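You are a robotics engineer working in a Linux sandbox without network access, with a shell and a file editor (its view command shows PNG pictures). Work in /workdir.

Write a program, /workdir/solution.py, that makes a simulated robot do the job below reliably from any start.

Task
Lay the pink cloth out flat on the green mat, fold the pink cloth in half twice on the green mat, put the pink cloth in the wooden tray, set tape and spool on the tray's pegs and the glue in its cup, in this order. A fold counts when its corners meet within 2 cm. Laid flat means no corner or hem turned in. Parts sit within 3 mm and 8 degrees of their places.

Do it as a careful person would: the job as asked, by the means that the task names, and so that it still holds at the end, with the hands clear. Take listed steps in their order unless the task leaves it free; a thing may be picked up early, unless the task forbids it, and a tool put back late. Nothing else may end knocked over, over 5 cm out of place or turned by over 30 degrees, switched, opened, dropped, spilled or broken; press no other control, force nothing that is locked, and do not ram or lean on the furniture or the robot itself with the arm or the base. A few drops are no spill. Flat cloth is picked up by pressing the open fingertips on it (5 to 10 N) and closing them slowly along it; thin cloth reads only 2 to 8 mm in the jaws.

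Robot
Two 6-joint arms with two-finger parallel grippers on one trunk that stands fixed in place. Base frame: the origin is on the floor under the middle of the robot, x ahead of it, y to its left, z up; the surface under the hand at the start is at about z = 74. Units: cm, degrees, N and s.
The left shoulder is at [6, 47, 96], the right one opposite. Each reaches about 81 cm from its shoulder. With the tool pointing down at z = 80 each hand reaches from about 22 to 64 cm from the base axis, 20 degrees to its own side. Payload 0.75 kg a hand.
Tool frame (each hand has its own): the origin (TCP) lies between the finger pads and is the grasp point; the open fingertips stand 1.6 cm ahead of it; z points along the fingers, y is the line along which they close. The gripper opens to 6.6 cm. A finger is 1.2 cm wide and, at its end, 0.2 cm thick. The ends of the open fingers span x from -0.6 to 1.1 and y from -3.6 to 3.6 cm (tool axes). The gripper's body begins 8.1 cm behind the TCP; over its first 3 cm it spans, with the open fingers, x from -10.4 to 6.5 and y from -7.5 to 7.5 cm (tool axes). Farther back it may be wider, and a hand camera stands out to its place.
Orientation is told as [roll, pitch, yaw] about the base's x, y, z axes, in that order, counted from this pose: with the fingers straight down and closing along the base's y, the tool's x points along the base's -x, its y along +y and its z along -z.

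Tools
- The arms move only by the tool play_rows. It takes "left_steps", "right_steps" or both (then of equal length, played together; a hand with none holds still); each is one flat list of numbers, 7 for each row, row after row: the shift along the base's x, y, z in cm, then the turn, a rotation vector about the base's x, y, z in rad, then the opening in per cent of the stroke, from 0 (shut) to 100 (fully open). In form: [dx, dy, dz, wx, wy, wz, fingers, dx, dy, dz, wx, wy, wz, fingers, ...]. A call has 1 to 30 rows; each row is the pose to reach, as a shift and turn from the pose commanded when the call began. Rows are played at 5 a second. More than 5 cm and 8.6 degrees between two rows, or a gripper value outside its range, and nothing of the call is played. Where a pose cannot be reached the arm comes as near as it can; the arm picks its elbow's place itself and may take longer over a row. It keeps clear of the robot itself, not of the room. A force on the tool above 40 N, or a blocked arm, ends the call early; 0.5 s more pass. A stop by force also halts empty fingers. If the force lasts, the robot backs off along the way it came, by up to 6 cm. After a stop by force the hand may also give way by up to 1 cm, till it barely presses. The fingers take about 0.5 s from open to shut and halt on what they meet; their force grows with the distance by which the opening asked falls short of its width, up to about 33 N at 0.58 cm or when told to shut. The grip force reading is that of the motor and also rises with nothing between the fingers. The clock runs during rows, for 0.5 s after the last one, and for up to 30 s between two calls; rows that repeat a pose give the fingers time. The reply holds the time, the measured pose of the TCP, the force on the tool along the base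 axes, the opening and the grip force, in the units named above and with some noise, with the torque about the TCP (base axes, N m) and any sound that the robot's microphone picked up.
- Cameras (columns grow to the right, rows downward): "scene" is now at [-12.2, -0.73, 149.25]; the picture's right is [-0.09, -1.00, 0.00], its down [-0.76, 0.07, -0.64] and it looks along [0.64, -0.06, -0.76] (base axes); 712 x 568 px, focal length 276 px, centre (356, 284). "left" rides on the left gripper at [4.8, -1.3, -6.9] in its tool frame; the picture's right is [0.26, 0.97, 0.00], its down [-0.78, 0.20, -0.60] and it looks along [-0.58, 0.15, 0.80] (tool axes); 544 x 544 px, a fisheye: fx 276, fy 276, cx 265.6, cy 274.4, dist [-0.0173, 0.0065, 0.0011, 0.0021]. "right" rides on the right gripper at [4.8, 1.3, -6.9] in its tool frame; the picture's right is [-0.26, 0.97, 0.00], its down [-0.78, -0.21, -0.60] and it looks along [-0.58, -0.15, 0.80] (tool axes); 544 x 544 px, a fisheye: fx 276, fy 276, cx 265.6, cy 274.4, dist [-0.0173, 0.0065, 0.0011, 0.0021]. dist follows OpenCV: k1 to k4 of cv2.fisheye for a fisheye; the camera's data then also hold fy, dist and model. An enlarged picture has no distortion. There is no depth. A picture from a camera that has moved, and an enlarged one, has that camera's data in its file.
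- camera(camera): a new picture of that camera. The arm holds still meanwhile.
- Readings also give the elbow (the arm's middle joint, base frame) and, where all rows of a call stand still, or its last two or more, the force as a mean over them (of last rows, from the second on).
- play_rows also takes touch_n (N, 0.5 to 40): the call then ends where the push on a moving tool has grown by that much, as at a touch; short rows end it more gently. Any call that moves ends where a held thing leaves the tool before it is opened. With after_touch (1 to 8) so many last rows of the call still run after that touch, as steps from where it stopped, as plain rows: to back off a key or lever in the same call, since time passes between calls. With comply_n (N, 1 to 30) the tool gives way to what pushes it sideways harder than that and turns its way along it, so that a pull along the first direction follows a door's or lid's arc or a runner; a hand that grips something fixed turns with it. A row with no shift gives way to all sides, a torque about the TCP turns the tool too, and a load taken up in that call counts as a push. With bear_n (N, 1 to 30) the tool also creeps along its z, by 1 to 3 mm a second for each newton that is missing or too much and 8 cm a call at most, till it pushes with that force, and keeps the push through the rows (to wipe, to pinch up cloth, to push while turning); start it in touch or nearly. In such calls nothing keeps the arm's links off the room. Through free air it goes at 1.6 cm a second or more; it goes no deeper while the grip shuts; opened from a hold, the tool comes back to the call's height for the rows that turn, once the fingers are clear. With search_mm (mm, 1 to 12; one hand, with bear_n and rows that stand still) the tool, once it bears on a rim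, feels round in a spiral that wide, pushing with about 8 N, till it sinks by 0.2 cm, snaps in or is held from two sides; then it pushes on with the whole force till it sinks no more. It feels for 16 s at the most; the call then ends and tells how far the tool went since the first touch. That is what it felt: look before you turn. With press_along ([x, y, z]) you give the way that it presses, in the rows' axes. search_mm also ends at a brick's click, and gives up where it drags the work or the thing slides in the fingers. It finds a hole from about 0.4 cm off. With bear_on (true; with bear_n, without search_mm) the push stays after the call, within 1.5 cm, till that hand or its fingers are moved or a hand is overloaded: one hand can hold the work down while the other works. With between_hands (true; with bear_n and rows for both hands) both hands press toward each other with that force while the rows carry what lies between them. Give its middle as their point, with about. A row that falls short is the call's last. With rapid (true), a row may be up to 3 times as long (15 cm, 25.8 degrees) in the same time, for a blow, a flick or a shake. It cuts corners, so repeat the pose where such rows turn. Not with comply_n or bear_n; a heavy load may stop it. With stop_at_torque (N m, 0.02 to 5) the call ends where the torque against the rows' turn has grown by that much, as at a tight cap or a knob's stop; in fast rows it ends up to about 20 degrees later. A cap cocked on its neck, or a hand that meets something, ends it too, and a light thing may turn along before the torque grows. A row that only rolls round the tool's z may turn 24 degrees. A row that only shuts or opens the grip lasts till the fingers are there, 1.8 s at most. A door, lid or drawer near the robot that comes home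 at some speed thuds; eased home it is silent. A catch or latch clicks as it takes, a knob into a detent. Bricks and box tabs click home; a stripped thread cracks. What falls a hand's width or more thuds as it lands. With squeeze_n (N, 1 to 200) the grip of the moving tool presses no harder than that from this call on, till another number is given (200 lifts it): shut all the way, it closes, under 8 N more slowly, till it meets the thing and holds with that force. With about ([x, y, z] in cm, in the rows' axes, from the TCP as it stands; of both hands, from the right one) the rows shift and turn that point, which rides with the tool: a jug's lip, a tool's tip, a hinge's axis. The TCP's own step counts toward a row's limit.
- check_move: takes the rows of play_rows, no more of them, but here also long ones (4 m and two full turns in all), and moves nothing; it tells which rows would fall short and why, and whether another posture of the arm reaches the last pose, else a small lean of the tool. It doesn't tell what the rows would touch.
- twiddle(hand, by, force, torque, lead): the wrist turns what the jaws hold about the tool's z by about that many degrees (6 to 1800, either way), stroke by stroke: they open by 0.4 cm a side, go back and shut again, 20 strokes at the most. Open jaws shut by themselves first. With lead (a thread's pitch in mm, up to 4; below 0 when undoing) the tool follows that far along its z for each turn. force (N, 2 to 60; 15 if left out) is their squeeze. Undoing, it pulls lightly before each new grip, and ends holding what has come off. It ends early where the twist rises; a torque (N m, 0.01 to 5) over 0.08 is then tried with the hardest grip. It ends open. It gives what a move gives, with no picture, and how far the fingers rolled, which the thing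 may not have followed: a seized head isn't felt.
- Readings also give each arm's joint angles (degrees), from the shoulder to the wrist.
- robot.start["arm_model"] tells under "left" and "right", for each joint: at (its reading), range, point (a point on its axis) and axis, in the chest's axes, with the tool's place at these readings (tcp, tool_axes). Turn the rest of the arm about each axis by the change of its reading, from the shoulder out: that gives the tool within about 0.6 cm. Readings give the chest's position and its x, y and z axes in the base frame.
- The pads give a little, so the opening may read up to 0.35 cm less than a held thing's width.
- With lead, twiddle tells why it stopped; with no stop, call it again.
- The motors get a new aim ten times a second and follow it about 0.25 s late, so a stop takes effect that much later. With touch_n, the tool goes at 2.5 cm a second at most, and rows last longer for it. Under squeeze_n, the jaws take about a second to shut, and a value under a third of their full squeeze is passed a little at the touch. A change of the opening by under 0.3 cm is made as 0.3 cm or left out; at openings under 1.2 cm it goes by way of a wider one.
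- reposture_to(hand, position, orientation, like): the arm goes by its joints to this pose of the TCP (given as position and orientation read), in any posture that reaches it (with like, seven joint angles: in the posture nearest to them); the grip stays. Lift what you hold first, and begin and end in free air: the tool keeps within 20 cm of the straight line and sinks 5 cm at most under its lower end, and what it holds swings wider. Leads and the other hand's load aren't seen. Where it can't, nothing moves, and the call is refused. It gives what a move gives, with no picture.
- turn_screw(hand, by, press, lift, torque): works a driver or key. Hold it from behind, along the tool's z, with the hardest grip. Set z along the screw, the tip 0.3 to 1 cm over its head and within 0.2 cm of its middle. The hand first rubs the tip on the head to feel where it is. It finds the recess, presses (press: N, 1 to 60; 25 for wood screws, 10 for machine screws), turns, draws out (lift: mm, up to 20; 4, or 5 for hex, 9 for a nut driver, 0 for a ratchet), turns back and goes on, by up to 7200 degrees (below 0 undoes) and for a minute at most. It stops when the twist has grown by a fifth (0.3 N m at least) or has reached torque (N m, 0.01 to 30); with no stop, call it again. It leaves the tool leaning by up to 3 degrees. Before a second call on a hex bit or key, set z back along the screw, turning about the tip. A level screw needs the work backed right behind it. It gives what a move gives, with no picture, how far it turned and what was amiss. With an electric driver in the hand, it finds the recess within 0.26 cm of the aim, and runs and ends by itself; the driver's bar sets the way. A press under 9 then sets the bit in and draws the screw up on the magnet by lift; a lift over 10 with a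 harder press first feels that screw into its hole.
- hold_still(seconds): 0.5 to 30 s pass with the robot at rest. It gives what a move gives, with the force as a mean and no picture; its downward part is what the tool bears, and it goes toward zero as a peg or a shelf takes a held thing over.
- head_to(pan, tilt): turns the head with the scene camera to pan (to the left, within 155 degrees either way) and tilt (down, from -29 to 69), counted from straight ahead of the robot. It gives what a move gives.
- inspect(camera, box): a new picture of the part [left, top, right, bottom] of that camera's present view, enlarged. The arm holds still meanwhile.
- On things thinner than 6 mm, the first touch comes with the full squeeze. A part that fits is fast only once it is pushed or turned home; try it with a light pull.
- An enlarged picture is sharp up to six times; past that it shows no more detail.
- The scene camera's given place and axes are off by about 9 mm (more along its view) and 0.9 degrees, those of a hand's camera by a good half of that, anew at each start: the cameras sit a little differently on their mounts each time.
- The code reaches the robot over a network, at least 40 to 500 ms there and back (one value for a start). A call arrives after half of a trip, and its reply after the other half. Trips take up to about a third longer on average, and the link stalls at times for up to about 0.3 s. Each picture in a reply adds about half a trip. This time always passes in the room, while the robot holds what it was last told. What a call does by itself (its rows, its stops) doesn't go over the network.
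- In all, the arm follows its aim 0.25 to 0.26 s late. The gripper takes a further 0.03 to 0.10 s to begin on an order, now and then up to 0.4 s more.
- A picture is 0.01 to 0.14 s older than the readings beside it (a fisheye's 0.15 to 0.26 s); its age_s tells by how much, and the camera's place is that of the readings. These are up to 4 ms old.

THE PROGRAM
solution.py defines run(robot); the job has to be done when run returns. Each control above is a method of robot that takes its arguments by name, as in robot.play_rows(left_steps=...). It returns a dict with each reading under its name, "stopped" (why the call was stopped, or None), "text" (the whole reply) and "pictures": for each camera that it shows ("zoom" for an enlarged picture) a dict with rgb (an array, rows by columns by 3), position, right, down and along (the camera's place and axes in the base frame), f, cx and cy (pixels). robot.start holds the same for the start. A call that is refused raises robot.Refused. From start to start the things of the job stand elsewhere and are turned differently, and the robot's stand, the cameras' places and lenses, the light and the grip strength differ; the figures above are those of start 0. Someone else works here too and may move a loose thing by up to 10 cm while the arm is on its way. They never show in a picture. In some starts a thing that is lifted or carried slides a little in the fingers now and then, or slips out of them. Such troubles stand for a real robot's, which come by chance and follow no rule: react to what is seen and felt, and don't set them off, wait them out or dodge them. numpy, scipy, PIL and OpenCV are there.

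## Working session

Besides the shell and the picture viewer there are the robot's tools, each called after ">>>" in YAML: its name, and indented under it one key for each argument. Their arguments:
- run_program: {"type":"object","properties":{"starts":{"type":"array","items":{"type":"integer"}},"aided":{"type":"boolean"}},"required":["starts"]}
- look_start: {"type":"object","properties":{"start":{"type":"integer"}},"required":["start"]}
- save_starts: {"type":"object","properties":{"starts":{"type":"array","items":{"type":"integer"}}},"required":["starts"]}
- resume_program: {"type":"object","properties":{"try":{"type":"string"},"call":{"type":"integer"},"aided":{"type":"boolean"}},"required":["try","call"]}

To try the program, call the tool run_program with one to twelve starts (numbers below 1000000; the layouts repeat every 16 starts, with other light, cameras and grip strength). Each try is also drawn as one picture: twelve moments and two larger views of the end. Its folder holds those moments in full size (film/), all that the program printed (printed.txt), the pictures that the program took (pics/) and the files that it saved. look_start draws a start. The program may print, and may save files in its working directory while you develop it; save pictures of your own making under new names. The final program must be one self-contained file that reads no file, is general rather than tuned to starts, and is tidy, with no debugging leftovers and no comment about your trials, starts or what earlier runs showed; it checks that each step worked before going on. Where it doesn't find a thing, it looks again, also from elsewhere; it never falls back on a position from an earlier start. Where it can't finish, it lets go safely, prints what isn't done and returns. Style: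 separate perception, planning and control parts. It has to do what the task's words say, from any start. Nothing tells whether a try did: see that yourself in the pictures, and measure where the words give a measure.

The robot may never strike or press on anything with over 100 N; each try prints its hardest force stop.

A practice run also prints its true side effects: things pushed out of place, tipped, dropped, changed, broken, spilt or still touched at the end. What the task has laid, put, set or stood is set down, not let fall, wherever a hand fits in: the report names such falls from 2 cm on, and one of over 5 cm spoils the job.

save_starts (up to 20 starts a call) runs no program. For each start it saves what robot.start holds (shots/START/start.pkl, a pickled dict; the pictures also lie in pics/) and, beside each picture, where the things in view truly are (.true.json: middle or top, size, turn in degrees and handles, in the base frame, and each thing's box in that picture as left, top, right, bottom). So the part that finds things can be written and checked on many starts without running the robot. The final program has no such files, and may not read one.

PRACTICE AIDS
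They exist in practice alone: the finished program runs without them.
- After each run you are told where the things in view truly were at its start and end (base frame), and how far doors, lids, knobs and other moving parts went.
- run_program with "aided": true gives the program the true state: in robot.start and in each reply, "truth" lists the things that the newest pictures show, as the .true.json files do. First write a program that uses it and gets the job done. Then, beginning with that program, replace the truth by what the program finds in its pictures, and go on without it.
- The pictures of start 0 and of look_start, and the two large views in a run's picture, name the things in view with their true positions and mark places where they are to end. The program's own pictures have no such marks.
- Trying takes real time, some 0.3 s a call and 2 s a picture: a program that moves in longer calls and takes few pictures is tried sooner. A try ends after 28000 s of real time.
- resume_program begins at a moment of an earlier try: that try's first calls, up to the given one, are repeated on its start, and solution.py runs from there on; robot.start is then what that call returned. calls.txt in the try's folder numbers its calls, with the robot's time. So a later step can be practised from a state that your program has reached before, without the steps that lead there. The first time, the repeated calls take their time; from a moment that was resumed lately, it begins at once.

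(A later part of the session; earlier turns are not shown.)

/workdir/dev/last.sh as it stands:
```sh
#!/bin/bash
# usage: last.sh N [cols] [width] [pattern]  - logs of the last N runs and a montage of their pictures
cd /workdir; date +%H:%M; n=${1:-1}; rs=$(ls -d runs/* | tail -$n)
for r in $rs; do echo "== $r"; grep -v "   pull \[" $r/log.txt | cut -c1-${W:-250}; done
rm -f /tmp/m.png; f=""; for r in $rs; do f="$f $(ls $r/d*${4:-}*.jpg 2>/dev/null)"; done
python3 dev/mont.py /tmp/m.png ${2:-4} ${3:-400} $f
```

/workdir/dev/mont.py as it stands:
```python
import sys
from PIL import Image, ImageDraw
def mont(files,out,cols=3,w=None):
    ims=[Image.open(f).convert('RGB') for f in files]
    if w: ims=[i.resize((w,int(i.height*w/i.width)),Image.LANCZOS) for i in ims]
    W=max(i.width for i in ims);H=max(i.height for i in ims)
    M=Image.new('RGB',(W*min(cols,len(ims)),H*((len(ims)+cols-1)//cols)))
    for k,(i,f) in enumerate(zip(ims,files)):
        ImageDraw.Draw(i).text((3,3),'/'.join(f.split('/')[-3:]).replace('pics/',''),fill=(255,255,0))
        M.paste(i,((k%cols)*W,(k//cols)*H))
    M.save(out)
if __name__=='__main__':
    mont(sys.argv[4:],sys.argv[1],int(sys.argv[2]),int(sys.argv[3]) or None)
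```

```bash
cd /workdir; dev/last.sh 160 6 300 | cut -c1-260
```

```text
10:32
== runs/066_start7
[1 152s] relay5(w,k=3), relay5(w,k=1), relay5(w,k=3,pressed=False,low=2.0,fwd=3.0)
[2 152s]   look d001_scene.jpg cover 0.98 [[27.6, 11.0, 74.5], [62.9, 11.0, 74.3], [62.8, -24.1, 74.6], [28.7, -23.4, 74.3]] 0.98
[2 152s] Traceback (most recent call last):
  File "solution.py", line 2187, in run
    try: _run(_Robot(robot))
         ~~~~^^^^^^^^^^^^^^^
  File "solution.py", line 1886, in run
    rig = _restore(robot, "049"); w = Spreader(rig); print(q[0]); eval(q[0])
                                                                  ~~~~^^^^^^
  File "<string>", line 1, in <module>
  File "solution.py", line 2084, in relay5
    pins[x] = opts[0]
              ~~~~^^^
IndexError: list index out of range

[2 152s] real time 2
== runs/067_start7
[1 152s] relay5(w), relay5(w,width=5.0), relay5(w,pressed=False,low=2.0,fwd=3.0)
[2 152s]   look d001_scene.jpg cover 0.98 [[27.6, 11.0, 74.5], [62.9, 11.0, 74.3], [62.8, -24.1, 74.6], [28.7, -23.4, 74.3]] 0.98
[7 169s]   pinch left [29.73 10.42] head -44 tilt 0 swing 0.00 err [-0.19 -0.27  0.09] roll 0.1 w 0.21 F [-2.6, 4.1, 9.6]
[7 169s]   pinch right [ 30.36 -19.85] head 46 tilt 0 swing 0.00 err [0.19 0.29 0.18] roll -0.2 w 0.18 F [-2.2, -1.9, 9.1]
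[9 174s]    hang sides [25.4  34.67 27.18 27.43]
[10 178s]    STOP stopped in row 10 (right hand): the held thing left the tool; the commanded pose is now the measured one
[10 178s] Traceback (most recent call last):
  File "solution.py", line 2187, in run
    try: _run(_Robot(robot))
         ~~~~^^^^^^^^^^^^^^^
  File "solution.py", line 1886, in run
    rig = _restore(robot, "049"); w = Spreader(rig); print(q[0]); eval(q[0])
                                                                  ~~~~^^^^^^
  File "<string>", line 1, in <module>
  File "solution.py", line 2092, in relay5
    pair.follow(pair.places(start - 2 * back, H - 1.0), pair.places(end + 9.0 * back, 6.0), pair.places(end, low), speed=2.5, settle=1)
    ~~~~~~~~~~~^^^^^^^^^^^^^^^^^^^^^^^^^^^^^^^^^^^^^^^^^^^^^^^^^^^^^^^^^^^^^^^^^^^^^^^^^^^^^^^^^^^^^^^^^^^^^^^^^^^^^^^^^^^^^^^^^^^^^^^^
  File "solution.py", line 1339, in follow
    self.rig.follow({side: [step[side] for step in steps] for side in SIDES}, **options)
    ~~~~~~~~~~~~~~~^^^^^^^^^^^^^^^^^^^^^^^^^^^^^^^^^^^^^^^^^^^^^^^^^^^^^^^^^^^^^^^^^^^^^
  File "solution.py", line 1097, in follow
    raise Trouble(stopped)
<run_path>.Trouble: stopped in row 10 (right hand): the held thing left the tool; the commanded pose is now the measured one

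[10 178s] real time 46
== runs/068_start7
[1 152s] relay6(w), pull(w), relay6(w,step=2.5), pull(w), relay6(w,d=7.0,width=4.0), pull(w)
[2 152s]   look d001_scene.jpg cover 0.98 [[27.6, 11.0, 74.5], [62.9, 11.0, 74.3], [62.8, -24.1, 74.6], [28.7, -23.4, 74.3]] 0.98
[5 167s]   pinch left [36.49 10.64] head -89 tilt 0 swing 0.00 err [-0.41  0.    0.12] roll 0.4 w 0.62 F [1.5, -2.3, 8.9]
[5 167s]   pinch right [ 37.08 -19.77] head 91 tilt 0 swing 0.00 err [-0.23 -0.24  0.16] roll -0.1 w 0.21 F [1.7, 0.4, 8.5]
[13 185s]   look d003_scene.jpg cover 0.62 [[41.6, 9.9, 74.4], [64.3, 9.6, 74.3], [63.4, -25.3, 74.3], [42.4, -23.7, 74.3]] 0.63
[13 185s]   flat? False flaw 10.62 cover 0.619 sides [21.2  35.23 22.56 34.52] diag [41.03 41.29] dents [0.21 0.55 0.1  0.47] cham [0.24 0.5  1.71 0.91] ext 20.0 TRUE open 0.63 sides [22.7 33.6 21.1 34.9] z [0.  0.1 0.  0. ]
[14 185s]   look d004_scene.jpg cover 0.62 [[41.6, 9.9, 74.4], [64.3, 9.6, 74.3], [63.4, -25.3, 74.3], [42.4, -23.7, 74.3]] 0.63
[16 197s] dragged {'left': 15.769549353214288, 'right': 14.466833803517432} [array([-15.49,   0.3 ,   0.12]), array([-14.05,  -0.6 ,   0.16])]
[19 202s]   look d005_scene.jpg cover 1.00 [[26.6, 10.5, 74.5], [62.1, 10.4, 74.3], [62.2, -24.6, 74.3], [28.9, -23.6, 74.3]] 1.00
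[19 202s]   flat? False flaw 1.08 cover 0.997 sides [34.68 35.34 35.29 34.69] diag [49.   49.99] dents [0.12 0.22 0.2  0.36] cham [0.25 0.22 1.51 0.94] ext 22.2 TRUE open 1.0 sides [35.5 34.2 33.3 35. ] z [0.  0.2 0.  0. ]
[20 202s]   look d006_scene.jpg cover 1.00 [[26.6, 10.5, 74.5], [62.1, 10.4, 74.3], [62.2, -24.6, 74.3], [28.9, -23.6, 74.3]] 1.00
[24 214s]   pinch left [35.39 10.04] head -89 tilt 0 swing 0.00 err [-0.43  0.36  0.09] roll -0.4 w 0.18 F [-1.5, 3.7, 8.1]
[24 214s]   pinch right [ 36.12 -20.89] head 91 tilt 0 swing 0.00 err [-0.12 -0.16  0.16] roll -0.1 w 0.21 F [-1.8, -1.5, 9.4]
[32 232s]   look d008_scene.jpg cover 0.64 [[42.6, 10.6, 74.3], [63.8, 9.7, 74.3], [62.9, -25.3, 74.3], [42.4, -24.4, 75.1]] 0.65
[32 232s]   flat? False flaw 9.79 cover 0.639 sides [22.47 35.83 22.27 34.3 ] diag [40.83 42.33] dents [0.2  0.28 0.17 0.52] cham [0.17 0.54 0.6  0.98] ext 20.4 TRUE open 0.65 sides [21.2 35.  20.5 35. ] z [0.  0.  0.8 0. ]
[33 232s]   look d009_scene.jpg cover 0.64 [[42.6, 10.6, 74.3], [63.8, 9.7, 74.3], [62.9, -25.3, 74.3], [42.4, -24.4, 75.1]] 0.65
[35 244s] dragged {'left': 14.530498766137352, 'right': 14.756680498277337} [array([-13.95,  -0.18,   0.16]), array([-14.33,  -0.59,   0.22])]
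[38 249s]   look d010_scene.jpg cover 0.78 [[28.5, 10.9, 74.3], [58.5, 2.0, 74.3], [47.4, -31.4, 74.3], [27.7, -24.6, 74.8]] 0.80
[38 249s]   flat? False flaw 9.27 cover 0.785 sides [32.57 35.84 22.95 35.1 ] diag [40.92 48.34] dents [0.56 0.17 0.13 0.55] cham [ 0.39  1.23 -0.27  1.15] ext 22.8 TRUE open 0.8 sides [31.3 35.5 20.8 35.2] z [0.  0.  0.5 0. ]
[39 249s]   look d011_scene.jpg cover 0.78 [[28.5, 10.9, 74.3], [58.5, 2.0, 74.3], [47.4, -31.4, 74.3], [27.7, -24.6, 74.8]] 0.80
[44 262s]   pinch left [33.41 11.27] head -90 tilt 0 swing 0.00 err [ 0.13 -0.09  0.11] roll -0.2 w 0.18 F [-3.5, 5.0, 7.6]
[44 262s]   pinch right [ 33.28 -20.09] head 90 tilt 0 swing 0.00 err [-0.04  0.3   0.23] roll 0.3 w 0.18 F [-3.8, -2.9, 10.4]
[52 281s]   look d013_scene.jpg cover 0.61 [[42.3, 9.2, 74.3], [60.1, 9.8, 74.3], [61.6, -25.4, 74.3], [40.2, -25.5, 74.7]] 0.63
[52 281s]   flat? False flaw 11.92 cover 0.613 sides [19.51 34.75 23.6  34.45] diag [41.16 40.26] dents [0.31 0.2  0.09 0.47] cham [0.2  0.29 0.73 0.95] ext 19.4 TRUE open 0.63 sides [17.8 34.8 21.4 35.2] z [0.  0.  0.4 0. ]
[53 281s]   look d014_scene.jpg cover 0.61 [[42.3, 9.2, 74.3], [60.1, 9.8, 74.3], [61.6, -25.4, 74.3], [40.2, -25.5, 74.7]] 0.63
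[55 292s] dragged {'left': 17.477722409838755, 'right': 13.417817276720896} [array([-17.24,   0.35,  -0.01]), array([-13.17,  -0.58,   0.21])]
[58 298s]   look d015_scene.jpg cover 0.90 [[24.1, 9.5, 74.1], [53.2, 13.0, 74.3], [58.2, -21.7, 74.3], [27.1, -25.7, 74.6]] 0.91
[58 298s]   flat? False flaw 4.00 cover 0.900 sides [29.8  34.82 33.78 34.48] diag [47.52 46.44] dents [0.43 0.2  0.15 0.44] cham [ 0.23 -0.55  0.33  0.97] ext 26.3 TRUE open 0.91 sides [29.3 35.3 31.4 35.1] z [ 0.  -0.2  0.3  0. ]
[58 298s] real time 316
== runs/069_start7
[1 195s] f2(w,"plain",inset=2.3,force=8.0)
[2 195s]   look d001_scene.jpg cover 0.47 [[34.9, 10.2, 75.0], [34.6, 8.7, 74.6], [39.0, -26.2, 74.8], [36.7, -24.1, 74.3]] 0.45
[3 195s]   TC strip L [0.3 1.5 0.4] R [-2.3  2.1 -0.5] L-R [-3.1  34.6   0.25] gap 36.6 at [34.55 12.09  0.7 ] [array([32.8, 43.2, 29.3]), array([ 32.9, -43.3,  28.9])] [2.5, 2.5]
[7 212s]   pinch right [48.84 -5.39] head 4 tilt 2 swing 0.00 err [-0.19 -0.08  0.25] roll 1.2 w 0.31 F [-8.2, -6.5, 9.4]
[7 212s]   pinch left [37.18 -6.12] head 4 tilt 28 swing 0.00 err [0.28 0.02 0.16] roll -3.2 w 0.18 F [0.4, 4.2, 10.4]
[8 212s]   TC held L [0.4 1.6 0.4] R [-2.9  2.9 -0.6] L-R [-6.45 29.75  0.4 ] gap 32.9 at [33.05  8.59  0.9 ] [array([37.9, -6.1,  0.3]), array([48.8, -5.4,  0.2])] [0.18, 0.31]
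[10 214s]   TC 11 up L [0.5 1.4 0.1] R [-3.3  3.  -0.5] L-R [-5.1 23.3  0.2] gap 26.3 at [35.45  6.29  0.5 ] [array([37.5, -5.3,  8. ]), array([48.8, -5. ,  9.4])] [0.18, 0.31]
[12 217s]   TC hang L [-5.6 -2.3  2.8] R [-6.3  3.   3.6] L-R [-2.85  4.75 -0.4 ] gap 10.5 at [36.35 -4.81  2.8 ] [array([38.1, -6.2, 19. ]), array([49.7, -5.3, 18.9])] [0.18, 0.31]
[15 224s]   TC end L [-8.1  0.   0.3] R [-9.  -2.1  0.9] L-R [-2.95  4.65 -0.3 ] gap 12.1 at [34.45  0.59  0.3 ] [array([ 37. , -13.8,   1.2]), array([ 48.8, -14.1,   1.3])] [0.18, 0.31]
[19 232s]   TC free L [-8.6  0.6  0.6] R [-10.   -1.5   0.9] L-R [-2.6   4.75 -0.35] gap 12.7 at [33.95  1.19  0.6 ] [array([30.9, 42.7, 26.4]), array([ 32.5, -43.1,  28.5])] [2.96, 3.02]
[20 232s]   look d006_scene.jpg cover 0.26 [[34.3, -0.7, 74.9], [42.9, -1.3, 74.3], [46.2, -5.0, 74.5], [36.2, -6.5, 75.4]] 0.26
[20 232s]   folded? 2 flaw 4.73 cover 0.260 sides [22.23 15.93 15.51 19.97] diag [28.64 22.69] dents [1.   0.24 0.13 0.29] cham [2.97 0.2  0.83 0.21] ext 15.6 TRUE gap 12.7 rel [[-0.2, 0.4, 0.6], [8.4, -0.2, 0.0], [11.7, -3.9, 0.2], [1.7, -5.4, 1.1]]
[20 232s] real time 178
== runs/070_start7
[1 195s] f2(w,"ridge")
[2 195s]   look d001_scene.jpg cover 0.47 [[34.9, 10.2, 75.0], [34.6, 8.7, 74.6], [39.0, -26.2, 74.8], [36.7, -24.1, 74.3]] 0.45
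[3 195s]   TC strip L [0.3 1.5 0.4] R [-2.3  2.1 -0.5] L-R [-3.1  34.6   0.25] gap 36.6 at [34.55 12.09  0.7 ] [array([32.8, 43.2, 29.3]), array([ 32.9, -43.3,  28.9])] [2.5, 2.5]
[7 211s]   pinch right [49.15 -5.4 ] head 3 tilt 4 swing 0.00 err [0.45 0.15 0.23] roll 0.5 w 0.18 F [-2.0, -2.7, 8.6]
[9 214s]   TC tent L [ 0.5 -0.6 -0.2] R [-1.7  3.4 -0.5] L-R [-4.   32.5   0.55] gap 34.9 at [36.05 10.09  0.8 ] [array([32.6, 43.3, 29.2]), array([49.4, -5.4,  8.3])] [2.5, 0.18]
[15 229s]   TC held L [-0.2 -4.5 -0.4] R [-1.4  4.3 -0.5] L-R [-3.8  29.    0.55] gap 33.7 at [36.05  4.99  0.7 ] [array([44.3, -7.4,  2.2]), array([50. , -6.4,  8.1])] [0.21, 0.18]
[17 231s]   TC 11 up L [-1.3 -6.8 -0.7] R [-2.7  6.  -0.1] L-R [-4.4 21.1  1. ] gap 28.0 at [34.95  0.99  0.7 ] [array([42.8, -5.6,  9.1]), array([52.4, -4. , 10.8])] [0.21, 0.18]
[19 234s]   TC hang L [ -3.1 -10.2   2. ] R [-6.7  5.4  8.4] L-R [ 2.2  6.8 -1.3] gap 14.7 at [38.75 -7.81  3.9 ] [array([42.9, -6.9, 18.6]), array([53.1, -5. , 18.7])] [0.21, 0.18]
[20 236s]    STOP stopped in row 4 (right hand): the held thing left the tool; the commanded pose is now the measured one
[20 236s] Traceback (most recent call last):
  File "solution.py", line 2078, in run
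    try: _run(_Robot(robot))
         ~~~~^^^^^^^^^^^^^^^
  File "solution.py", line 1886, in run
    rig = _restore(robot, "049"); w = Spreader(rig); print(q[0]); eval(q[0])
                                                                  ~~~~^^^^^^
  File "<string>", line 1, in <module>
  File "solution.py", line 1985, in f2
    pair.follow(P(end + (14.5 + drag) * back, 17.0, pair.way), speed=2.5, settle=3)
    ~~~~~~~~~~~^^^^^^^^^^^^^^^^^^^^^^^^^^^^^^^^^^^^^^^^^^^^^^^^^^^^^^^^^^^^^^^^^^^^
  File "solution.py", line 1339, in follow
    self.rig.follow({side: [step[side] for step in steps] for side in SIDES}, **options)
    ~~~~~~~~~~~~~~~^^^^^^^^^^^^^^^^^^^^^^^^^^^^^^^^^^^^^^^^^^^^^^^^^^^^^^^^^^^^^^^^^^^^^
  File "solution.py", line 1097, in follow
    raise Trouble(stopped)
<run_path>.Trouble: stopped in row 4 (right hand): the held thing left the tool; the commanded pose is now the measured one

[20 236s] real time 114
== runs/071_start7
[1 195s] f2(w,"doze")
[2 195s]   look d001_scene.jpg cover 0.47 [[34.9, 10.2, 75.0], [34.6, 8.7, 74.6], [39.0, -26.2, 74.8], [36.7, -24.1, 74.3]] 0.45
[3 195s]   TC strip L [0.3 1.5 0.4] R [-2.3  2.1 -0.5] L-R [-3.1  34.6   0.25] gap 36.6 at [34.55 12.09  0.7 ] [array([32.8, 43.2, 29.3]), array([ 32.9, -43.3,  28.9])] [2.5, 2.5]
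[6 207s]   pinch left [36.53 -6.15] head -87 tilt 14 swing 0.00 err [ 1.24 -0.41  0.08] roll 0.6 w 0.52 F [-8.8, 11.4, 7.8]
[10 218s]   pinch right [49.15 -5.4 ] head 3 tilt 4 swing 0.00 err [ 0.38 -0.62  0.17] roll 1.0 w 0.00 F [-8.1, -8.6, 9.4]
[11 218s]   TC held L [0.4 1.7 0.2] R [-3.   1.7 -0.5] L-R [-4.1  34.1  -0.05] gap 36.2 at [34.35 12.19  0.3 ] [array([36.4, -6.2,  0.4]), array([49.9, -6. ,  0.1])] [0.16, 0.0]
[13 220s]   TC 11 up L [-4.2 -5.4 -0.6] R [-9.  10.2 -0.7] L-R [-3.4  26.3   0.05] gap 34.6 at [29.65  4.99  0.1 ] [array([35.7, -6.3, 10.4]), array([50.5, -5.5, 10.1])] [0.16, 0.0]
[15 223s]   TC hang L [ -5.4 -16.8   4.7] R [-8.5 18.9  6.6] L-R [-3.95 16.35 -0.65] gap 34.6 at [28.55 -6.31  5.7 ] [array([35.6, -6.5, 18.8]), array([50.6, -6.2, 18.3])] [0.16, 0.0]
[18 230s]   TC end L [ -4.8 -11.7  -0.8] R [-9.7 14.  -0.1] L-R [ 0.15 18.35 -0.45] gap 31.3 at [29.55 -2.51  0.3 ] [array([ 34.5, -14.2,   1. ]), array([ 49.9, -14.6,   1.3])] [0.16, 0.0]
[22 238s]   TC free L [ -4.1 -11.9  -0.4] R [-10.   13.4   0. ] L-R [ 0.35 18.65 -0.4 ] gap 31.4 at [30.15 -2.71  0.5 ] [array([33.2, 42.8, 30. ]), array([ 33.3, -43.1,  28.7])] [2.96, 2.99]
[23 238s]   look d006_scene.jpg cover 0.32 [[30.5, -4.6, 74.8], [34.6, 7.3, 75.2], [37.2, -24.0, 75.4], [27.2, -10.6, 75.4]] 0.32
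[23 238s]   folded? 2 flaw 15.55 cover 0.324 sides [15.05 30.56  0.13 33.05] diag [33.03 30.64] dents [0.04 0.48 0.   1.79] cham [4.03 1.03 0.   0.  ] ext 21.8 TRUE gap 31.4 rel [[-3.3, -11.3, 0.5], [0.8, 0.6, 0.9], [3.4, -30.7, 1.1], [-6.6, -17.3, 1
[23 238s] real time 92
== runs/072_start7
[1 195s] bench(w,[("right",(37.5,-9),0,4.0,6,18-2),("right",(37.8,-14),0,4.0,14,7),("right",(38.0,-19),0,4.0,22,7),("right",(43,-19),0,6.0,10,16),("right",(43,-11),0,6.0,18,7)]) or bench(w,[("left",(37.0,6),0,3.0,10,7),("left",(37.0,1),0,6.0,12,7),("
[3 206s]    STOP stopped in row 23 (right hand): the held thing left the tool; the commanded pose is now the measured one
[4 208s] BENCH right (37.5, -9) tilt 0.00 4.00 6 16 (1.22, [-1.7, -2.5, 3.3]) 0.21
[10 224s] BENCH right (37.8, -14) tilt 0.00 4.00 14 7 (0.0, [-2.3, -2.3, 15.4]) 0.00
[16 239s] BENCH right (38.0, -19) tilt 0.00 4.00 22 7 (0.0, [-4.6, -5.4, 25.4]) 0.00
[22 260s] BENCH right (43, -19) tilt 0.00 6.00 10 16 (0.21, [-3.6, -3.1, 12.3]) 0.21
[28 280s] BENCH right (43, -11) tilt 0.00 6.00 18 7 (0.47, [-1.6, -2.7, 19.5]) 0.18
[33 289s]   TC after L [ 1.2  0.4 -0.6] R [-3.2  4.7 -0.8] L-R [-7.   31.85  0.1 ] gap 35.3 at [32.25  6.09  0.2 ] [array([32.8, 43.2, 27.4]), array([ 33.2, -42.9,  28.7])] [2.5, 6.01]
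[36 305s] BENCH left (37.0, 6) tilt 0.00 3.00 10 7 (0.0, [-2.7, 3.3, 11.1]) 0.00
[42 325s] BENCH left (37.0, 1) tilt 0.00 6.00 12 7 (0.31, [-0.8, 2.5, 13.7]) 0.26
[48 347s] BENCH left (43.0, 5) tilt 0.00 4.00 3 7 (0.0, [-4.1, 5.2, 5.2]) 0.00
[53 357s]   TC after L [ 1.3  0.4 -0.8] R [-2.4  4.2 -0.9] L-R [-5.75 32.   -0.05] gap 34.9 at [31.65  9.19  0.  ] [array([32.9, 42.8, 29.1]), array([ 32.7, -43.2,  27. ])] [4.26, 6.01]
[53 357s] real time 394
== runs/073_start7
[1 195s] doze(w)
[2 195s]   look d001_scene.jpg cover 0.47 [[34.9, 10.2, 75.0], [34.6, 8.7, 74.6], [39.0, -26.2, 74.8], [36.7, -24.1, 74.3]] 0.45
[3 195s]   TC strip L [0.3 1.5 0.4] R [-2.3  2.1 -0.5] L-R [-3.1  34.6   0.25] gap 36.6 at [34.55 12.09  0.7 ] [array([32.8, 43.2, 29.3]), array([ 32.9, -43.3,  28.9])] [2.5, 2.5]
[7 208s]   pinch left [37.13 -6.11] head -87 tilt 16 swing 0.00 err [ 2.27 -0.5   0.07] roll 0.7 w 1.01 F [-7.8, 8.5, 7.8]
[10 210s]   TC left up L [0.1 1.6 0.2] R [-2.3  2.5 -0.3] L-R [-3.5  32.45  0.05] gap 34.8 at [33.65 10.39  0.3 ] [array([40.1, -6.1,  0.3]), array([ 32.8, -43.3,  28.9])] [1.01, 2.5]
< truncated lines 153-11927 >
... left d004_bite.jpg cover 0.1 tail 0.8 true tail 4.8 out 0.5 z 0.1 tipz 0.36 want 2.30
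[14 332s]      SHORT left [33.25  2.05 76.28] [31.08  0.62 75.98] [49.6, 40.0, 0.0, 102.2, 80.2, 31.8, -28.8]
[15 332s]      bite left d005_bite.jpg cover 0.1 tail 2.7 true tail 2.5 out 0.1 z 0.1 tipz 0.32 want 2.30
[18 337s]   low take False 0.00
[19 337s]   HELD shut  corner-tips [-4.8 -1.3 -0.7] [ 30.8  47.3 -28.2] tips [33.8  4.   0.8] [ 32.3 -42.7  28.3] far [28.8  2.9  0. ] [63.7  4.4  0. ] [0.0, 0.0]
[19 337s] 09:52:07
[19 337s] real time 47
== runs/155_start2
[1 305s] 145 exp_mid(F) 09:54:13
[2 305s]   look d001_scene.jpg cover 0.48 [[65.7, 2.1, 74.4], [65.5, 2.2, 74.3], [31.1, 5.8, 74.3], [31.6, 5.5, 74.4]] 0.48
[3 305s]   look d002_scene.jpg cover 0.48 [[65.7, 2.1, 74.4], [65.5, 2.2, 74.3], [31.1, 5.8, 74.3], [31.6, 5.5, 74.4]] 0.48
[7 314s]   homed [array([-0.  ,  0.06,  0.62]), array([-0.06,  0.21,  0.59])]
[10 325s]   pinched [array([ 0.29, -0.53,  0.24]), array([0.42, 0.68, 0.14])] [0.85, 0.74] ['d003_pinched_l.jpg', 'd004_pinched_r.jpg']
[10 325s]   can [[np.True_, np.True_, np.False_, np.False_, np.False_], [np.True_, np.True_, np.False_, np.False_, np.False_]]
[14 327s]    tent d007_tent.jpg [[60.8, 5.0, 0.1], [62.0, 4.0, 0.1], [34.3, 5.2, 0.0], [35.2, 5.0, 0.1]] [0.24, 0.27]
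[18 333s]    hang d010_hang.jpg [[61.9, 6.4, 2.9], [59.3, 4.2, 0.2], [57.7, 5.2, 1.6], [55.8, 3.8, 3.3]] [0.24, 0.27]
[20 339s]    laid d011_laid.jpg [[52.0, 6.2, 0.0], [54.6, 3.6, 0.4], [51.4, 5.4, 0.0], [48.3, 5.4, 0.0]] [0.22, 0.27]
[30 358s]   look d013_scene.jpg cover 0.25 [[52.1, 5.4, 74.3], [54.7, 2.8, 74.7], [51.5, 4.6, 74.3], [48.5, 4.6, 74.3]] 0.26
[30 358s]   folded? 2 flaw 1.96 rough 0.04 cover 0.248 sides [18.1  16.53 19.06 17.83] diag [26.66 23.84] dents [0.68 0.58 0.3  0.14] cham [2.06 1.   2.76 0.3 ] ext 15.0 mid [44.37 -3.13] TRUE gap 6.5 far-near L [3. 0. 0.] R [ 2.6 -2.6  0.4] L-R [-3.
[30 358s] Traceback (most recent call last):
  File "solution.py", line 2688, in run
    try: _run(_Robot(robot))
         ~~~~^^^^^^^^^^^^^^^
  File "solution.py", line 2262, in run
    exec(cmd, globals(), dict(rig=rig, F=Folder(rig), S=Stower(rig)))
    ~~~~^^^^^^^^^^^^^^^^^^^^^^^^^^^^^^^^^^^^^^^^^^^^^^^^^^^^^^^^^^^^^
  File "<string>", line 1, in <module>
  File "solution.py", line 2603, in exp_mid
    rig.park(*SIDES); _zoom(F); F.checked(2)
                                ~~~~~~~~~^^^
  File "solution.py", line 1917, in checked
    raise Spoilt(f"the cloth does not lie true after {folds} folds")
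<run_path>.Spoilt: the cloth does not lie true after 2 folds

[30 358s] real time 169
== runs/156_start2
[1 305s] 145 exp_held(F) 09:59:01
[2 305s]   look d001_scene.jpg cover 0.48 [[65.7, 2.1, 74.4], [65.5, 2.2, 74.3], [31.1, 5.8, 74.3], [31.6, 5.5, 74.4]] 0.48
[3 305s]   look d002_scene.jpg cover 0.48 [[65.7, 2.1, 74.4], [65.5, 2.2, 74.3], [31.1, 5.8, 74.3], [31.6, 5.5, 74.4]] 0.48
[5 311s]    can False
[7 314s]    stand miss [-0.18  0.11  0.55]
[8 319s]    shoved [-0.39  0.79 -0.05] 2.98
[11 324s]   HELD arch  corner-tips [-1.6 -0.6 -2. ] [-0.6 -0.7 -1.7] tips [33.   7.3  2. ] [33.3  3.1  0.2] far [65.2  3.2  0. ] [65.3  3.1  0.1] [4.24, 3.0]
[12 326s]    low [0.19 0.36 0.3 ]
[17 335s]   HELD shut d005_shut.jpg corner-tips [-2.   0.3 -0.8] [-0.5  2.4  1.4] tips [33.2  3.8  0.8] [33.4  0.2  2.1] far [65.2  3.2  0. ] [65.3  3.   0.1] [0.28, 3.0]
[17 335s] 10:00:26
[17 335s] real time 86
== runs/157_start2
[1 305s] 145 exp_seq(F, end=0.8) 10:05:56
[2 305s]   look d001_scene.jpg cover 0.48 [[65.7, 2.1, 74.4], [65.5, 2.2, 74.3], [31.1, 5.8, 74.3], [31.6, 5.5, 74.4]] 0.48
[3 305s]   look d002_scene.jpg cover 0.48 [[65.7, 2.1, 74.4], [65.5, 2.2, 74.3], [31.1, 5.8, 74.3], [31.6, 5.5, 74.4]] 0.48
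[10 324s]      mouth d003_mouth.jpg aside -0.0 depth -0.4
[12 329s]      slid [('r', 33, array([ 0.06, -0.02,  0.51]))]
[13 329s]      bite right d004_bite.jpg cover 0.1 tail 5.2 true tail 5.1 out -14.9 z 0.1 tipz 0.52 want 2.00
[15 331s]      bite right d005_bite.jpg cover 0.1 tail 1.3 true tail 1.6 out -15.1 z 0.1 tipz 0.60 want 2.00
[17 334s]   take [('right', 'B+36/-6', array([35.56, -7.92]), 83, 0, 1.0)] -> False [0.0, 0.0]
[17 334s] 10:06:50
[17 334s] real time 55
== runs/158_start2
[1 305s] 145 exp_up(F) 10:09:27
[2 305s]   look d001_scene.jpg cover 0.48 [[65.7, 2.1, 74.4], [65.5, 2.2, 74.3], [31.1, 5.8, 74.3], [31.6, 5.5, 74.4]] 0.48
[3 305s]   look d002_scene.jpg cover 0.48 [[65.7, 2.1, 74.4], [65.5, 2.2, 74.3], [31.1, 5.8, 74.3], [31.6, 5.5, 74.4]] 0.48
[8 317s]    gathered left d003_gathered_l.jpg [ 0.42 -0.73  0.27] 2.79
[11 324s]      mouth d004_mouth.jpg aside 2.4 depth 0.2
[13 330s]      slid [('l', -44, array([-0.1 ,  0.01,  0.3 ]))]
[14 330s]      bite left d005_bite.jpg cover 0.1 tail 6.7 true tail 6.2 out 1.6 z 0.1 tipz 0.31 want 2.30
[16 333s]      bite left d006_bite.jpg cover 1.4 tail 2.4 true tail 1.8 out 1.7 z 1.4 tipz 0.60 want 2.30
[18 335s]   took left True 0.21
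[20 337s]   look d007_scene.jpg cover 0.44 [[65.0, 2.8, 74.4], [65.4, 2.4, 74.3], [33.2, 2.5, 81.4], [33.8, 2.4, 81.4]] 0.46
[20 337s]   layers depth -3.10
[25 350s]    gathered right d008_gathered_r.jpg [0.81 0.56 0.03] 0.77
[29 358s]      mouth d009_mouth.jpg aside -0.3 depth -0.8
[31 362s]      slid [('r', 33, array([ 0.03, -0.22,  0.44]))]
[32 362s]      bite right d010_bite.jpg cover 0.1 tail 5.4 true tail 5.3 out -13.4 z 2.3 tipz 0.44 want 2.00
[34 364s]      bite right d011_bite.jpg cover 0.5 tail 3.5 true tail 1.9 out -12.8 z 2.3 tipz 0.64 want 2.00
[37 368s]   took right True 0.21
[38 368s]   overhangs [array([2.72, 1.62]), array([2.2 , 0.85])]
[39 368s]   HELD shut d012_shut.jpg corner-tips [-1.9  1.8  0.9] [-1.3  1.8  1. ] tips [32.6  3.1  1.3] [30.1 -7.7  1.1] far [64.6  2.5  0. ] [64.2  2.9  0.1] [0.21, 0.21]
[39 368s] STAGE turn_over [0.21, 0.21]
[41 373s]   look d013_scene.jpg cover 0.24 [[55.1, 3.1, 74.4], [55.5, 2.7, 74.3], [30.8, 4.6, 91.6], [31.2, 5.0, 91.2]] 0.36
[43 377s]    corner d014_corner.jpg moved [-0.1   1.32] err [ 0.54 -0.43]
[44 377s]    corner d015_corner.jpg moved [1.27 0.98] err [  1.72 -13.69]
[46 381s]    goal [52.58 -4.79] -1.78 13.35
[47 381s]   HELD down  corner-tips [2.1 0.7 1.5] [1.2 1.1 1.3] tips [52.7  2.   1.8] [ 52.3 -11.5   1.7] far [54.5  4.   0. ] [54.1  4.3  0.1] [0.2, 0.21]
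[54 393s]   look d017_scene.jpg cover 0.25 [[54.2, 3.5, 74.4], [54.6, 3.2, 74.3], [55.2, 2.8, 74.5], [55.0, 2.6, 74.4]] 0.26
[54 393s]   folded? 2 flaw 1.03 rough 0.00 cover 0.252 sides [18.13 17.82 17.05 17.57] diag [25.13 24.76] dents [0.13 0.17 0.06 0.19] cham [0.85 0.61 0.38 0.23] ext 13.9 mid [46.06 -4.61] TRUE gap 1.2 far-near L [0.2 0.2 0.1] R [ 0.4 -0.3 -0.1] L-R [
[54 393s] Traceback (most recent call last):
  File "solution.py", line 2752, in run
    try: _run(_Robot(robot))
         ~~~~^^^^^^^^^^^^^^^
  File "solution.py", line 2245, in run
    exec(cmd, globals(), dict(rig=rig, F=Folder(rig), S=Stower(rig)))
    ~~~~^^^^^^^^^^^^^^^^^^^^^^^^^^^^^^^^^^^^^^^^^^^^^^^^^^^^^^^^^^^^^
  File "<string>", line 1, in <module>
  File "solution.py", line 2667, in exp_up
    if ok and fold: F.turn_over(strip, o, 0.8, (0.6, 0.0)); F.checked(2)
                                                            ~~~~~~~~~^^^
  File "solution.py", line 1900, in checked
    raise Spoilt(f"the cloth does not lie true after {folds} folds")
<run_path>.Spoilt: the cloth does not lie true after 2 folds

[54 393s] real time 186
== runs/159_start2
[1 305s] 145 exp_up(F, L=(7.5,3.5,8.0,2.8), R=(6.0, 2.0, 8.0, 0.0, 1.5)) 10:13:02
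[2 305s]   look d001_scene.jpg cover 0.48 [[65.7, 2.1, 74.4], [65.5, 2.2, 74.3], [31.1, 5.8, 74.3], [31.6, 5.5, 74.4]] 0.48
[3 305s]   look d002_scene.jpg cover 0.48 [[65.7, 2.1, 74.4], [65.5, 2.2, 74.3], [31.1, 5.8, 74.3], [31.6, 5.5, 74.4]] 0.48
[8 318s]    gathered left d003_gathered_l.jpg [ 0.55 -0.76  0.26] 2.86
[11 325s]      mouth d004_mouth.jpg aside 2.1 depth 0.4
[13 331s]      slid [('l', -45, array([-0.2 , -0.19,  0.38]))]
[14 331s]      bite left d005_bite.jpg cover 0.5 tail 7.5 true tail 7.0 out 2.3 z 0.1 tipz 0.39 want 2.30
[16 333s]      bite left d006_bite.jpg cover 1.6 tail 2.5 true tail 2.3 out 1.7 z 1.3 tipz 0.43 want 2.30
[18 336s]   took left True 0.21
[20 338s]   look d007_scene.jpg cover 0.44 [[64.9, 2.7, 74.4], [65.3, 2.5, 74.3], [32.9, 2.8, 81.4], [33.0, 2.4, 81.4]] 0.46
[20 338s]   layers depth -3.23
[25 351s]    gathered right d008_gathered_r.jpg [0.89 0.72 0.1 ] 0.31
[26 353s]    lifted 0.31
[30 360s]      mouth d009_mouth.jpg aside -0.0 depth -1.0
[32 366s]      slid [('r', 32, array([ 0.02, -0.11,  0.49]))]
[33 366s]      bite right d010_bite.jpg cover 0.1 tail 5.3 true tail 5.1 out -13.5 z 2.2 tipz 0.49 want 2.00
[35 368s]      bite right d011_bite.jpg cover 0.1 tail 2.9 true tail 1.8 out -13.4 z 2.1 tipz 0.48 want 2.00
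[38 376s]   took right True 0.22
[39 376s]   overhangs [array([3.28, 2.18]), array([2.37, 1.1 ])]
[40 376s]   HELD shut d012_shut.jpg corner-tips [-2.3  2.5  0.9] [-2.1  2.2  0.9] tips [32.6  2.8  1.2] [29.9 -8.1  1. ] far [63.9  2.4  0. ] [63.4  2.6  0.1] [0.21, 0.22]
[40 376s] STAGE turn_over [0.21, 0.22]
[42 381s]   look d013_scene.jpg cover 0.25 [[55.0, 2.7, 74.4], [55.6, 2.5, 74.3], [30.2, 3.1, 92.2], [30.7, 2.8, 92.0]] 0.36
[44 385s]    corner d014_corner.jpg moved [ 0.18 -1.22] err [ 0.08 -0.27]
[45 385s]    corner d015_corner.jpg moved [0.39 0.92] err [ -2.67 -16.08]
[47 388s]    goal [52.   -5.05] -5.58 12.36
[48 388s]   HELD down  corner-tips [2.3 0.6 2.1] [1.9 0.8 1.6] tips [52.5  1.1  1.7] [ 51.4 -11.1   1.7] far [55.6  3.3  0. ] [55.4  3.3  0.1] [0.21, 0.27]
[55 401s]   look d017_scene.jpg cover 0.25 [[55.5, 2.5, 74.4], [55.7, 2.5, 74.3], [55.6, 2.4, 74.5], [56.1, 1.0, 74.8]] 0.25
[55 401s]   folded? 2 flaw 1.42 rough 0.02 cover 0.252 sides [18.52 17.88 17.24 17.  ] diag [24.49 25.44] dents [0.08 0.24 0.14 0.32] cham [1.13 0.68 0.4  0.36] ext 15.3 mid [46.31 -4.07] TRUE gap 1.7 far-near L [-0.5  1.4 -0.3] R [ 0.2  0.  -0.1] L-
[55 401s] Traceback (most recent call last):
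  File "solution.py", line 2752, in run
    try: _run(_Robot(robot))
         ~~~~^^^^^^^^^^^^^^^
  File "solution.py", line 2245, in run
    exec(cmd, globals(), dict(rig=rig, F=Folder(rig), S=Stower(rig)))
    ~~~~^^^^^^^^^^^^^^^^^^^^^^^^^^^^^^^^^^^^^^^^^^^^^^^^^^^^^^^^^^^^^
  File "<string>", line 1, in <module>
  File "solution.py", line 2667, in exp_up
    if ok and fold: F.turn_over(strip, o, 0.8, (0.6, 0.0)); F.checked(2)
                                                            ~~~~~~~~~^^^
  File "solution.py", line 1900, in checked
    raise Spoilt(f"the cloth does not lie true after {folds} folds")
<run_path>.Spoilt: the cloth does not lie true after 2 folds

[55 401s] real time 259
== runs/160_start2
[1 305s] 145 G(_HANDLOOK=True); fold2(F); S.run() 10:27:27
[2 305s]   look d001_scene.jpg cover 0.48 [[65.7, 2.1, 74.4], [65.5, 2.2, 74.3], [31.1, 5.8, 74.3], [31.6, 5.5, 74.4]] 0.48
[3 305s]   look d002_scene.jpg cover 0.48 [[65.7, 2.1, 74.4], [65.5, 2.2, 74.3], [31.1, 5.8, 74.3], [31.6, 5.5, 74.4]] 0.48
[3 305s]   folded? 1 flaw 0.72 rough 0.02 cover 0.476 sides [35.82 16.46 34.02 17.2 ] diag [38.75 38.76] dents [0.13 0.35 0.99 0.21] cham [0.75 0.89 0.33 0.27] ext 19.3 mid [47.08 -3.59] TRUE gap 0.6 far-near L [-0.5  0.3 -0.1] R [-0.2  0.1 -0.1]
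[3 305s] STAGE take_open_corner [0.0, 0.0]
[7 322s]      gathered ['l'] (3.5, 8.0, 2.8) [array([ 0.29, -0.82,  0.26])]
[10 329s]      mouth d003_mouth.jpg aside -0.3 depth 0.3 shadow 0.74
[12 334s]      slid [('l', -42, array([-0.08,  0.1 ,  0.34]))]
[13 334s]      bite left d004_bite.jpg cover 1.2 tail 4.3 true tail 3.8 out 2.4 z 0.1 tipz 0.35 want 2.30
[15 335s]      bite left d005_bite.jpg cover 2.1 tail 2.7 true tail 2.5 out 2.2 z 1.6 tipz 0.72 want 2.30
[18 339s]   take [('left', 'B-45/-5', array([36.31,  2.44]), -96, 0, 0.4)] -> True [0.22, 0.0]
[20 341s]   look d006_scene.jpg cover 0.44 [[64.5, 3.2, 74.4], [65.0, 2.8, 74.3], [32.5, 2.9, 81.7], [32.6, 2.5, 81.7]] 0.46
[20 341s]   layers depth -3.98
[21 343s] STAGE take_creased_corner [0.22, 0.0]
[25 355s]      gathered ['r'] (1.7, 8.0, 0.8) [array([0.58, 0.42, 0.04])]
[28 362s]      mouth d007_mouth.jpg aside 0.0 depth -0.5 shadow 0.00
[32 374s]      gathered ['r'] (1.7, 8.0, 0.8) [array([0.15, 0.07, 0.02])]
[35 381s]      mouth d008_mouth.jpg aside -0.6 depth -0.1 shadow 0.47
[37 385s]      slid [('r', 33, array([0.12, 0.09, 0.54]))]
[38 385s]      bite right d009_bite.jpg cover 0.1 tail 0.9 true tail 7.3 out -12.8 z 2.3 tipz 0.55 want 2.00
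[40 387s]      bite right d010_bite.jpg cover 0.1 tail 3.9 true tail 4.2 out -12.6 z 2.3 tipz 0.55 want 2.00
[43 396s]   take [('right', 'B+36/-6', array([35.44, -8.91]), 83, 0, 1.0)] -> True [0.22, 0.2]
[44 396s]   overhangs [array([2.04, 2.2 ]), array([3.17, 0.5 ])]
[45 396s]   HELD shut d011_shut.jpg corner-tips [-1.6  2.3  1.1] [-1.5  1.8  1.3] tips [31.5  3.5  1. ] [31.1 -6.3  1. ] far [63.4 -0.   0. ] [62.8  0.4  0.1] [0.22, 0.2]
[45 396s] STAGE turn_over [0.22, 0.2]
[47 400s]   look d012_scene.jpg cover 0.18 [[54.8, -0.1, 74.4], [55.4, -0.6, 74.3], [32.7, 8.1, 91.7], [32.8, 7.9, 91.6]] 0.35
[52 426s]    corner d013_corner.jpg moved [0. 0.] err [1.18 3.4 ]
[53 426s]    corner d014_corner.jpg moved [-2.59  1.59] err [-1.09 -5.81]
[55 430s]    goal [46.94  1.49] 26.60 13.06
[56 430s]   HELD down  corner-tips [-0.2  1.7  1.1] [-0.   1.9  1.2] tips [44.1  7.   1.8] [50.  -4.6  1.8] far [54.1  1.1  0.1] [53.8  1.4  0.2] [0.22, 0.18]
[64 448s]   IRON left d015_uniron.jpg d016_ironed.jpg 2 from tips [0.67 3.3  0.2 ] moved [-0.3  0.2 -0.1] pressed [0.35 1.56 0.67]
[64 448s]   IRON left d015_uniron.jpg d016_ironed.jpg 3 from tips [0.27 3.7  0.  ] moved [-0.2  0.2  0. ] pressed [0.35 1.56 0.67]
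[67 448s]   look d018_scene.jpg cover 0.26 [[53.9, 0.7, 74.4], [54.2, 0.3, 74.4], [44.6, 9.7, 74.4], [44.3, 10.1, 74.3]] 0.27
[67 448s]   folded? 2 flaw 11.85 rough 0.17 cover 0.258 sides [14.12 17.76 14.95 28.95] diag [28.04 25.7 ] dents [0.4  0.19 0.02 1.23] cham [4.85 0.34 0.31 1.09] ext 19.7 mid [43.65 -2.56] TRUE gap 13.9 far-near L [ 0.3 -0.4  0.1] R [ 0.3 -0.4  0. ] 
[67 448s] Traceback (most recent call last):
  File "solution.py", line 2442, in run
    try: _run(_Robot(robot))
         ~~~~^^^^^^^^^^^^^^^
  File "solution.py", line 2338, in run
    exec(cmd, globals(), dict(rig=rig, F=Folder(rig), S=Stower(rig)))
    ~~~~^^^^^^^^^^^^^^^^^^^^^^^^^^^^^^^^^^^^^^^^^^^^^^^^^^^^^^^^^^^^^
  File "<string>", line 1, in <module>
  File "solution.py", line 2357, in fold2
    def fold2(F): order(F); F.attempt(F.fold_again, 1); F.checked(2)
                                                        ~~~~~~~~~^^^
  File "solution.py", line 1983, in checked
    raise Spoilt(f"the cloth does not lie true after {folds} folds")
<run_path>.Spoilt: the cloth does not lie true after 2 folds

[67 448s] real time 302dev/last.sh: line 6: 25110 Killed                     python3 dev/mont.py /tmp/m.png ${2:-4} ${3:-400} $f
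```

View /tmp/m.png

```text
The path /tmp/m.png does not exist. Please provide a valid path.
```

```bash
cd /workdir; R=runs/160_start2; python3 dev/mont.py /tmp/m.png 5 330 $R/d007* $R/d008* $R/d009* $R/d010* $R/d011* $R/d012* $R/d013* $R/d014* $R/d015* $R/d016*; sed -n 46,56p $R/calls.txt | cut -c1-150
```

```text
46 92.5 s play_rows
47 98.1 s play_rows
48 99.6 s play_rows
49 100.9 s play_rows
50 102.8 s play_rows
51 108.3 s play_rows
52 108.5 s inspect
53 111.0 s play_rows
54 115.6 s play_rows
55 117.1 s play_rows
56 122.4 s play_rows
```

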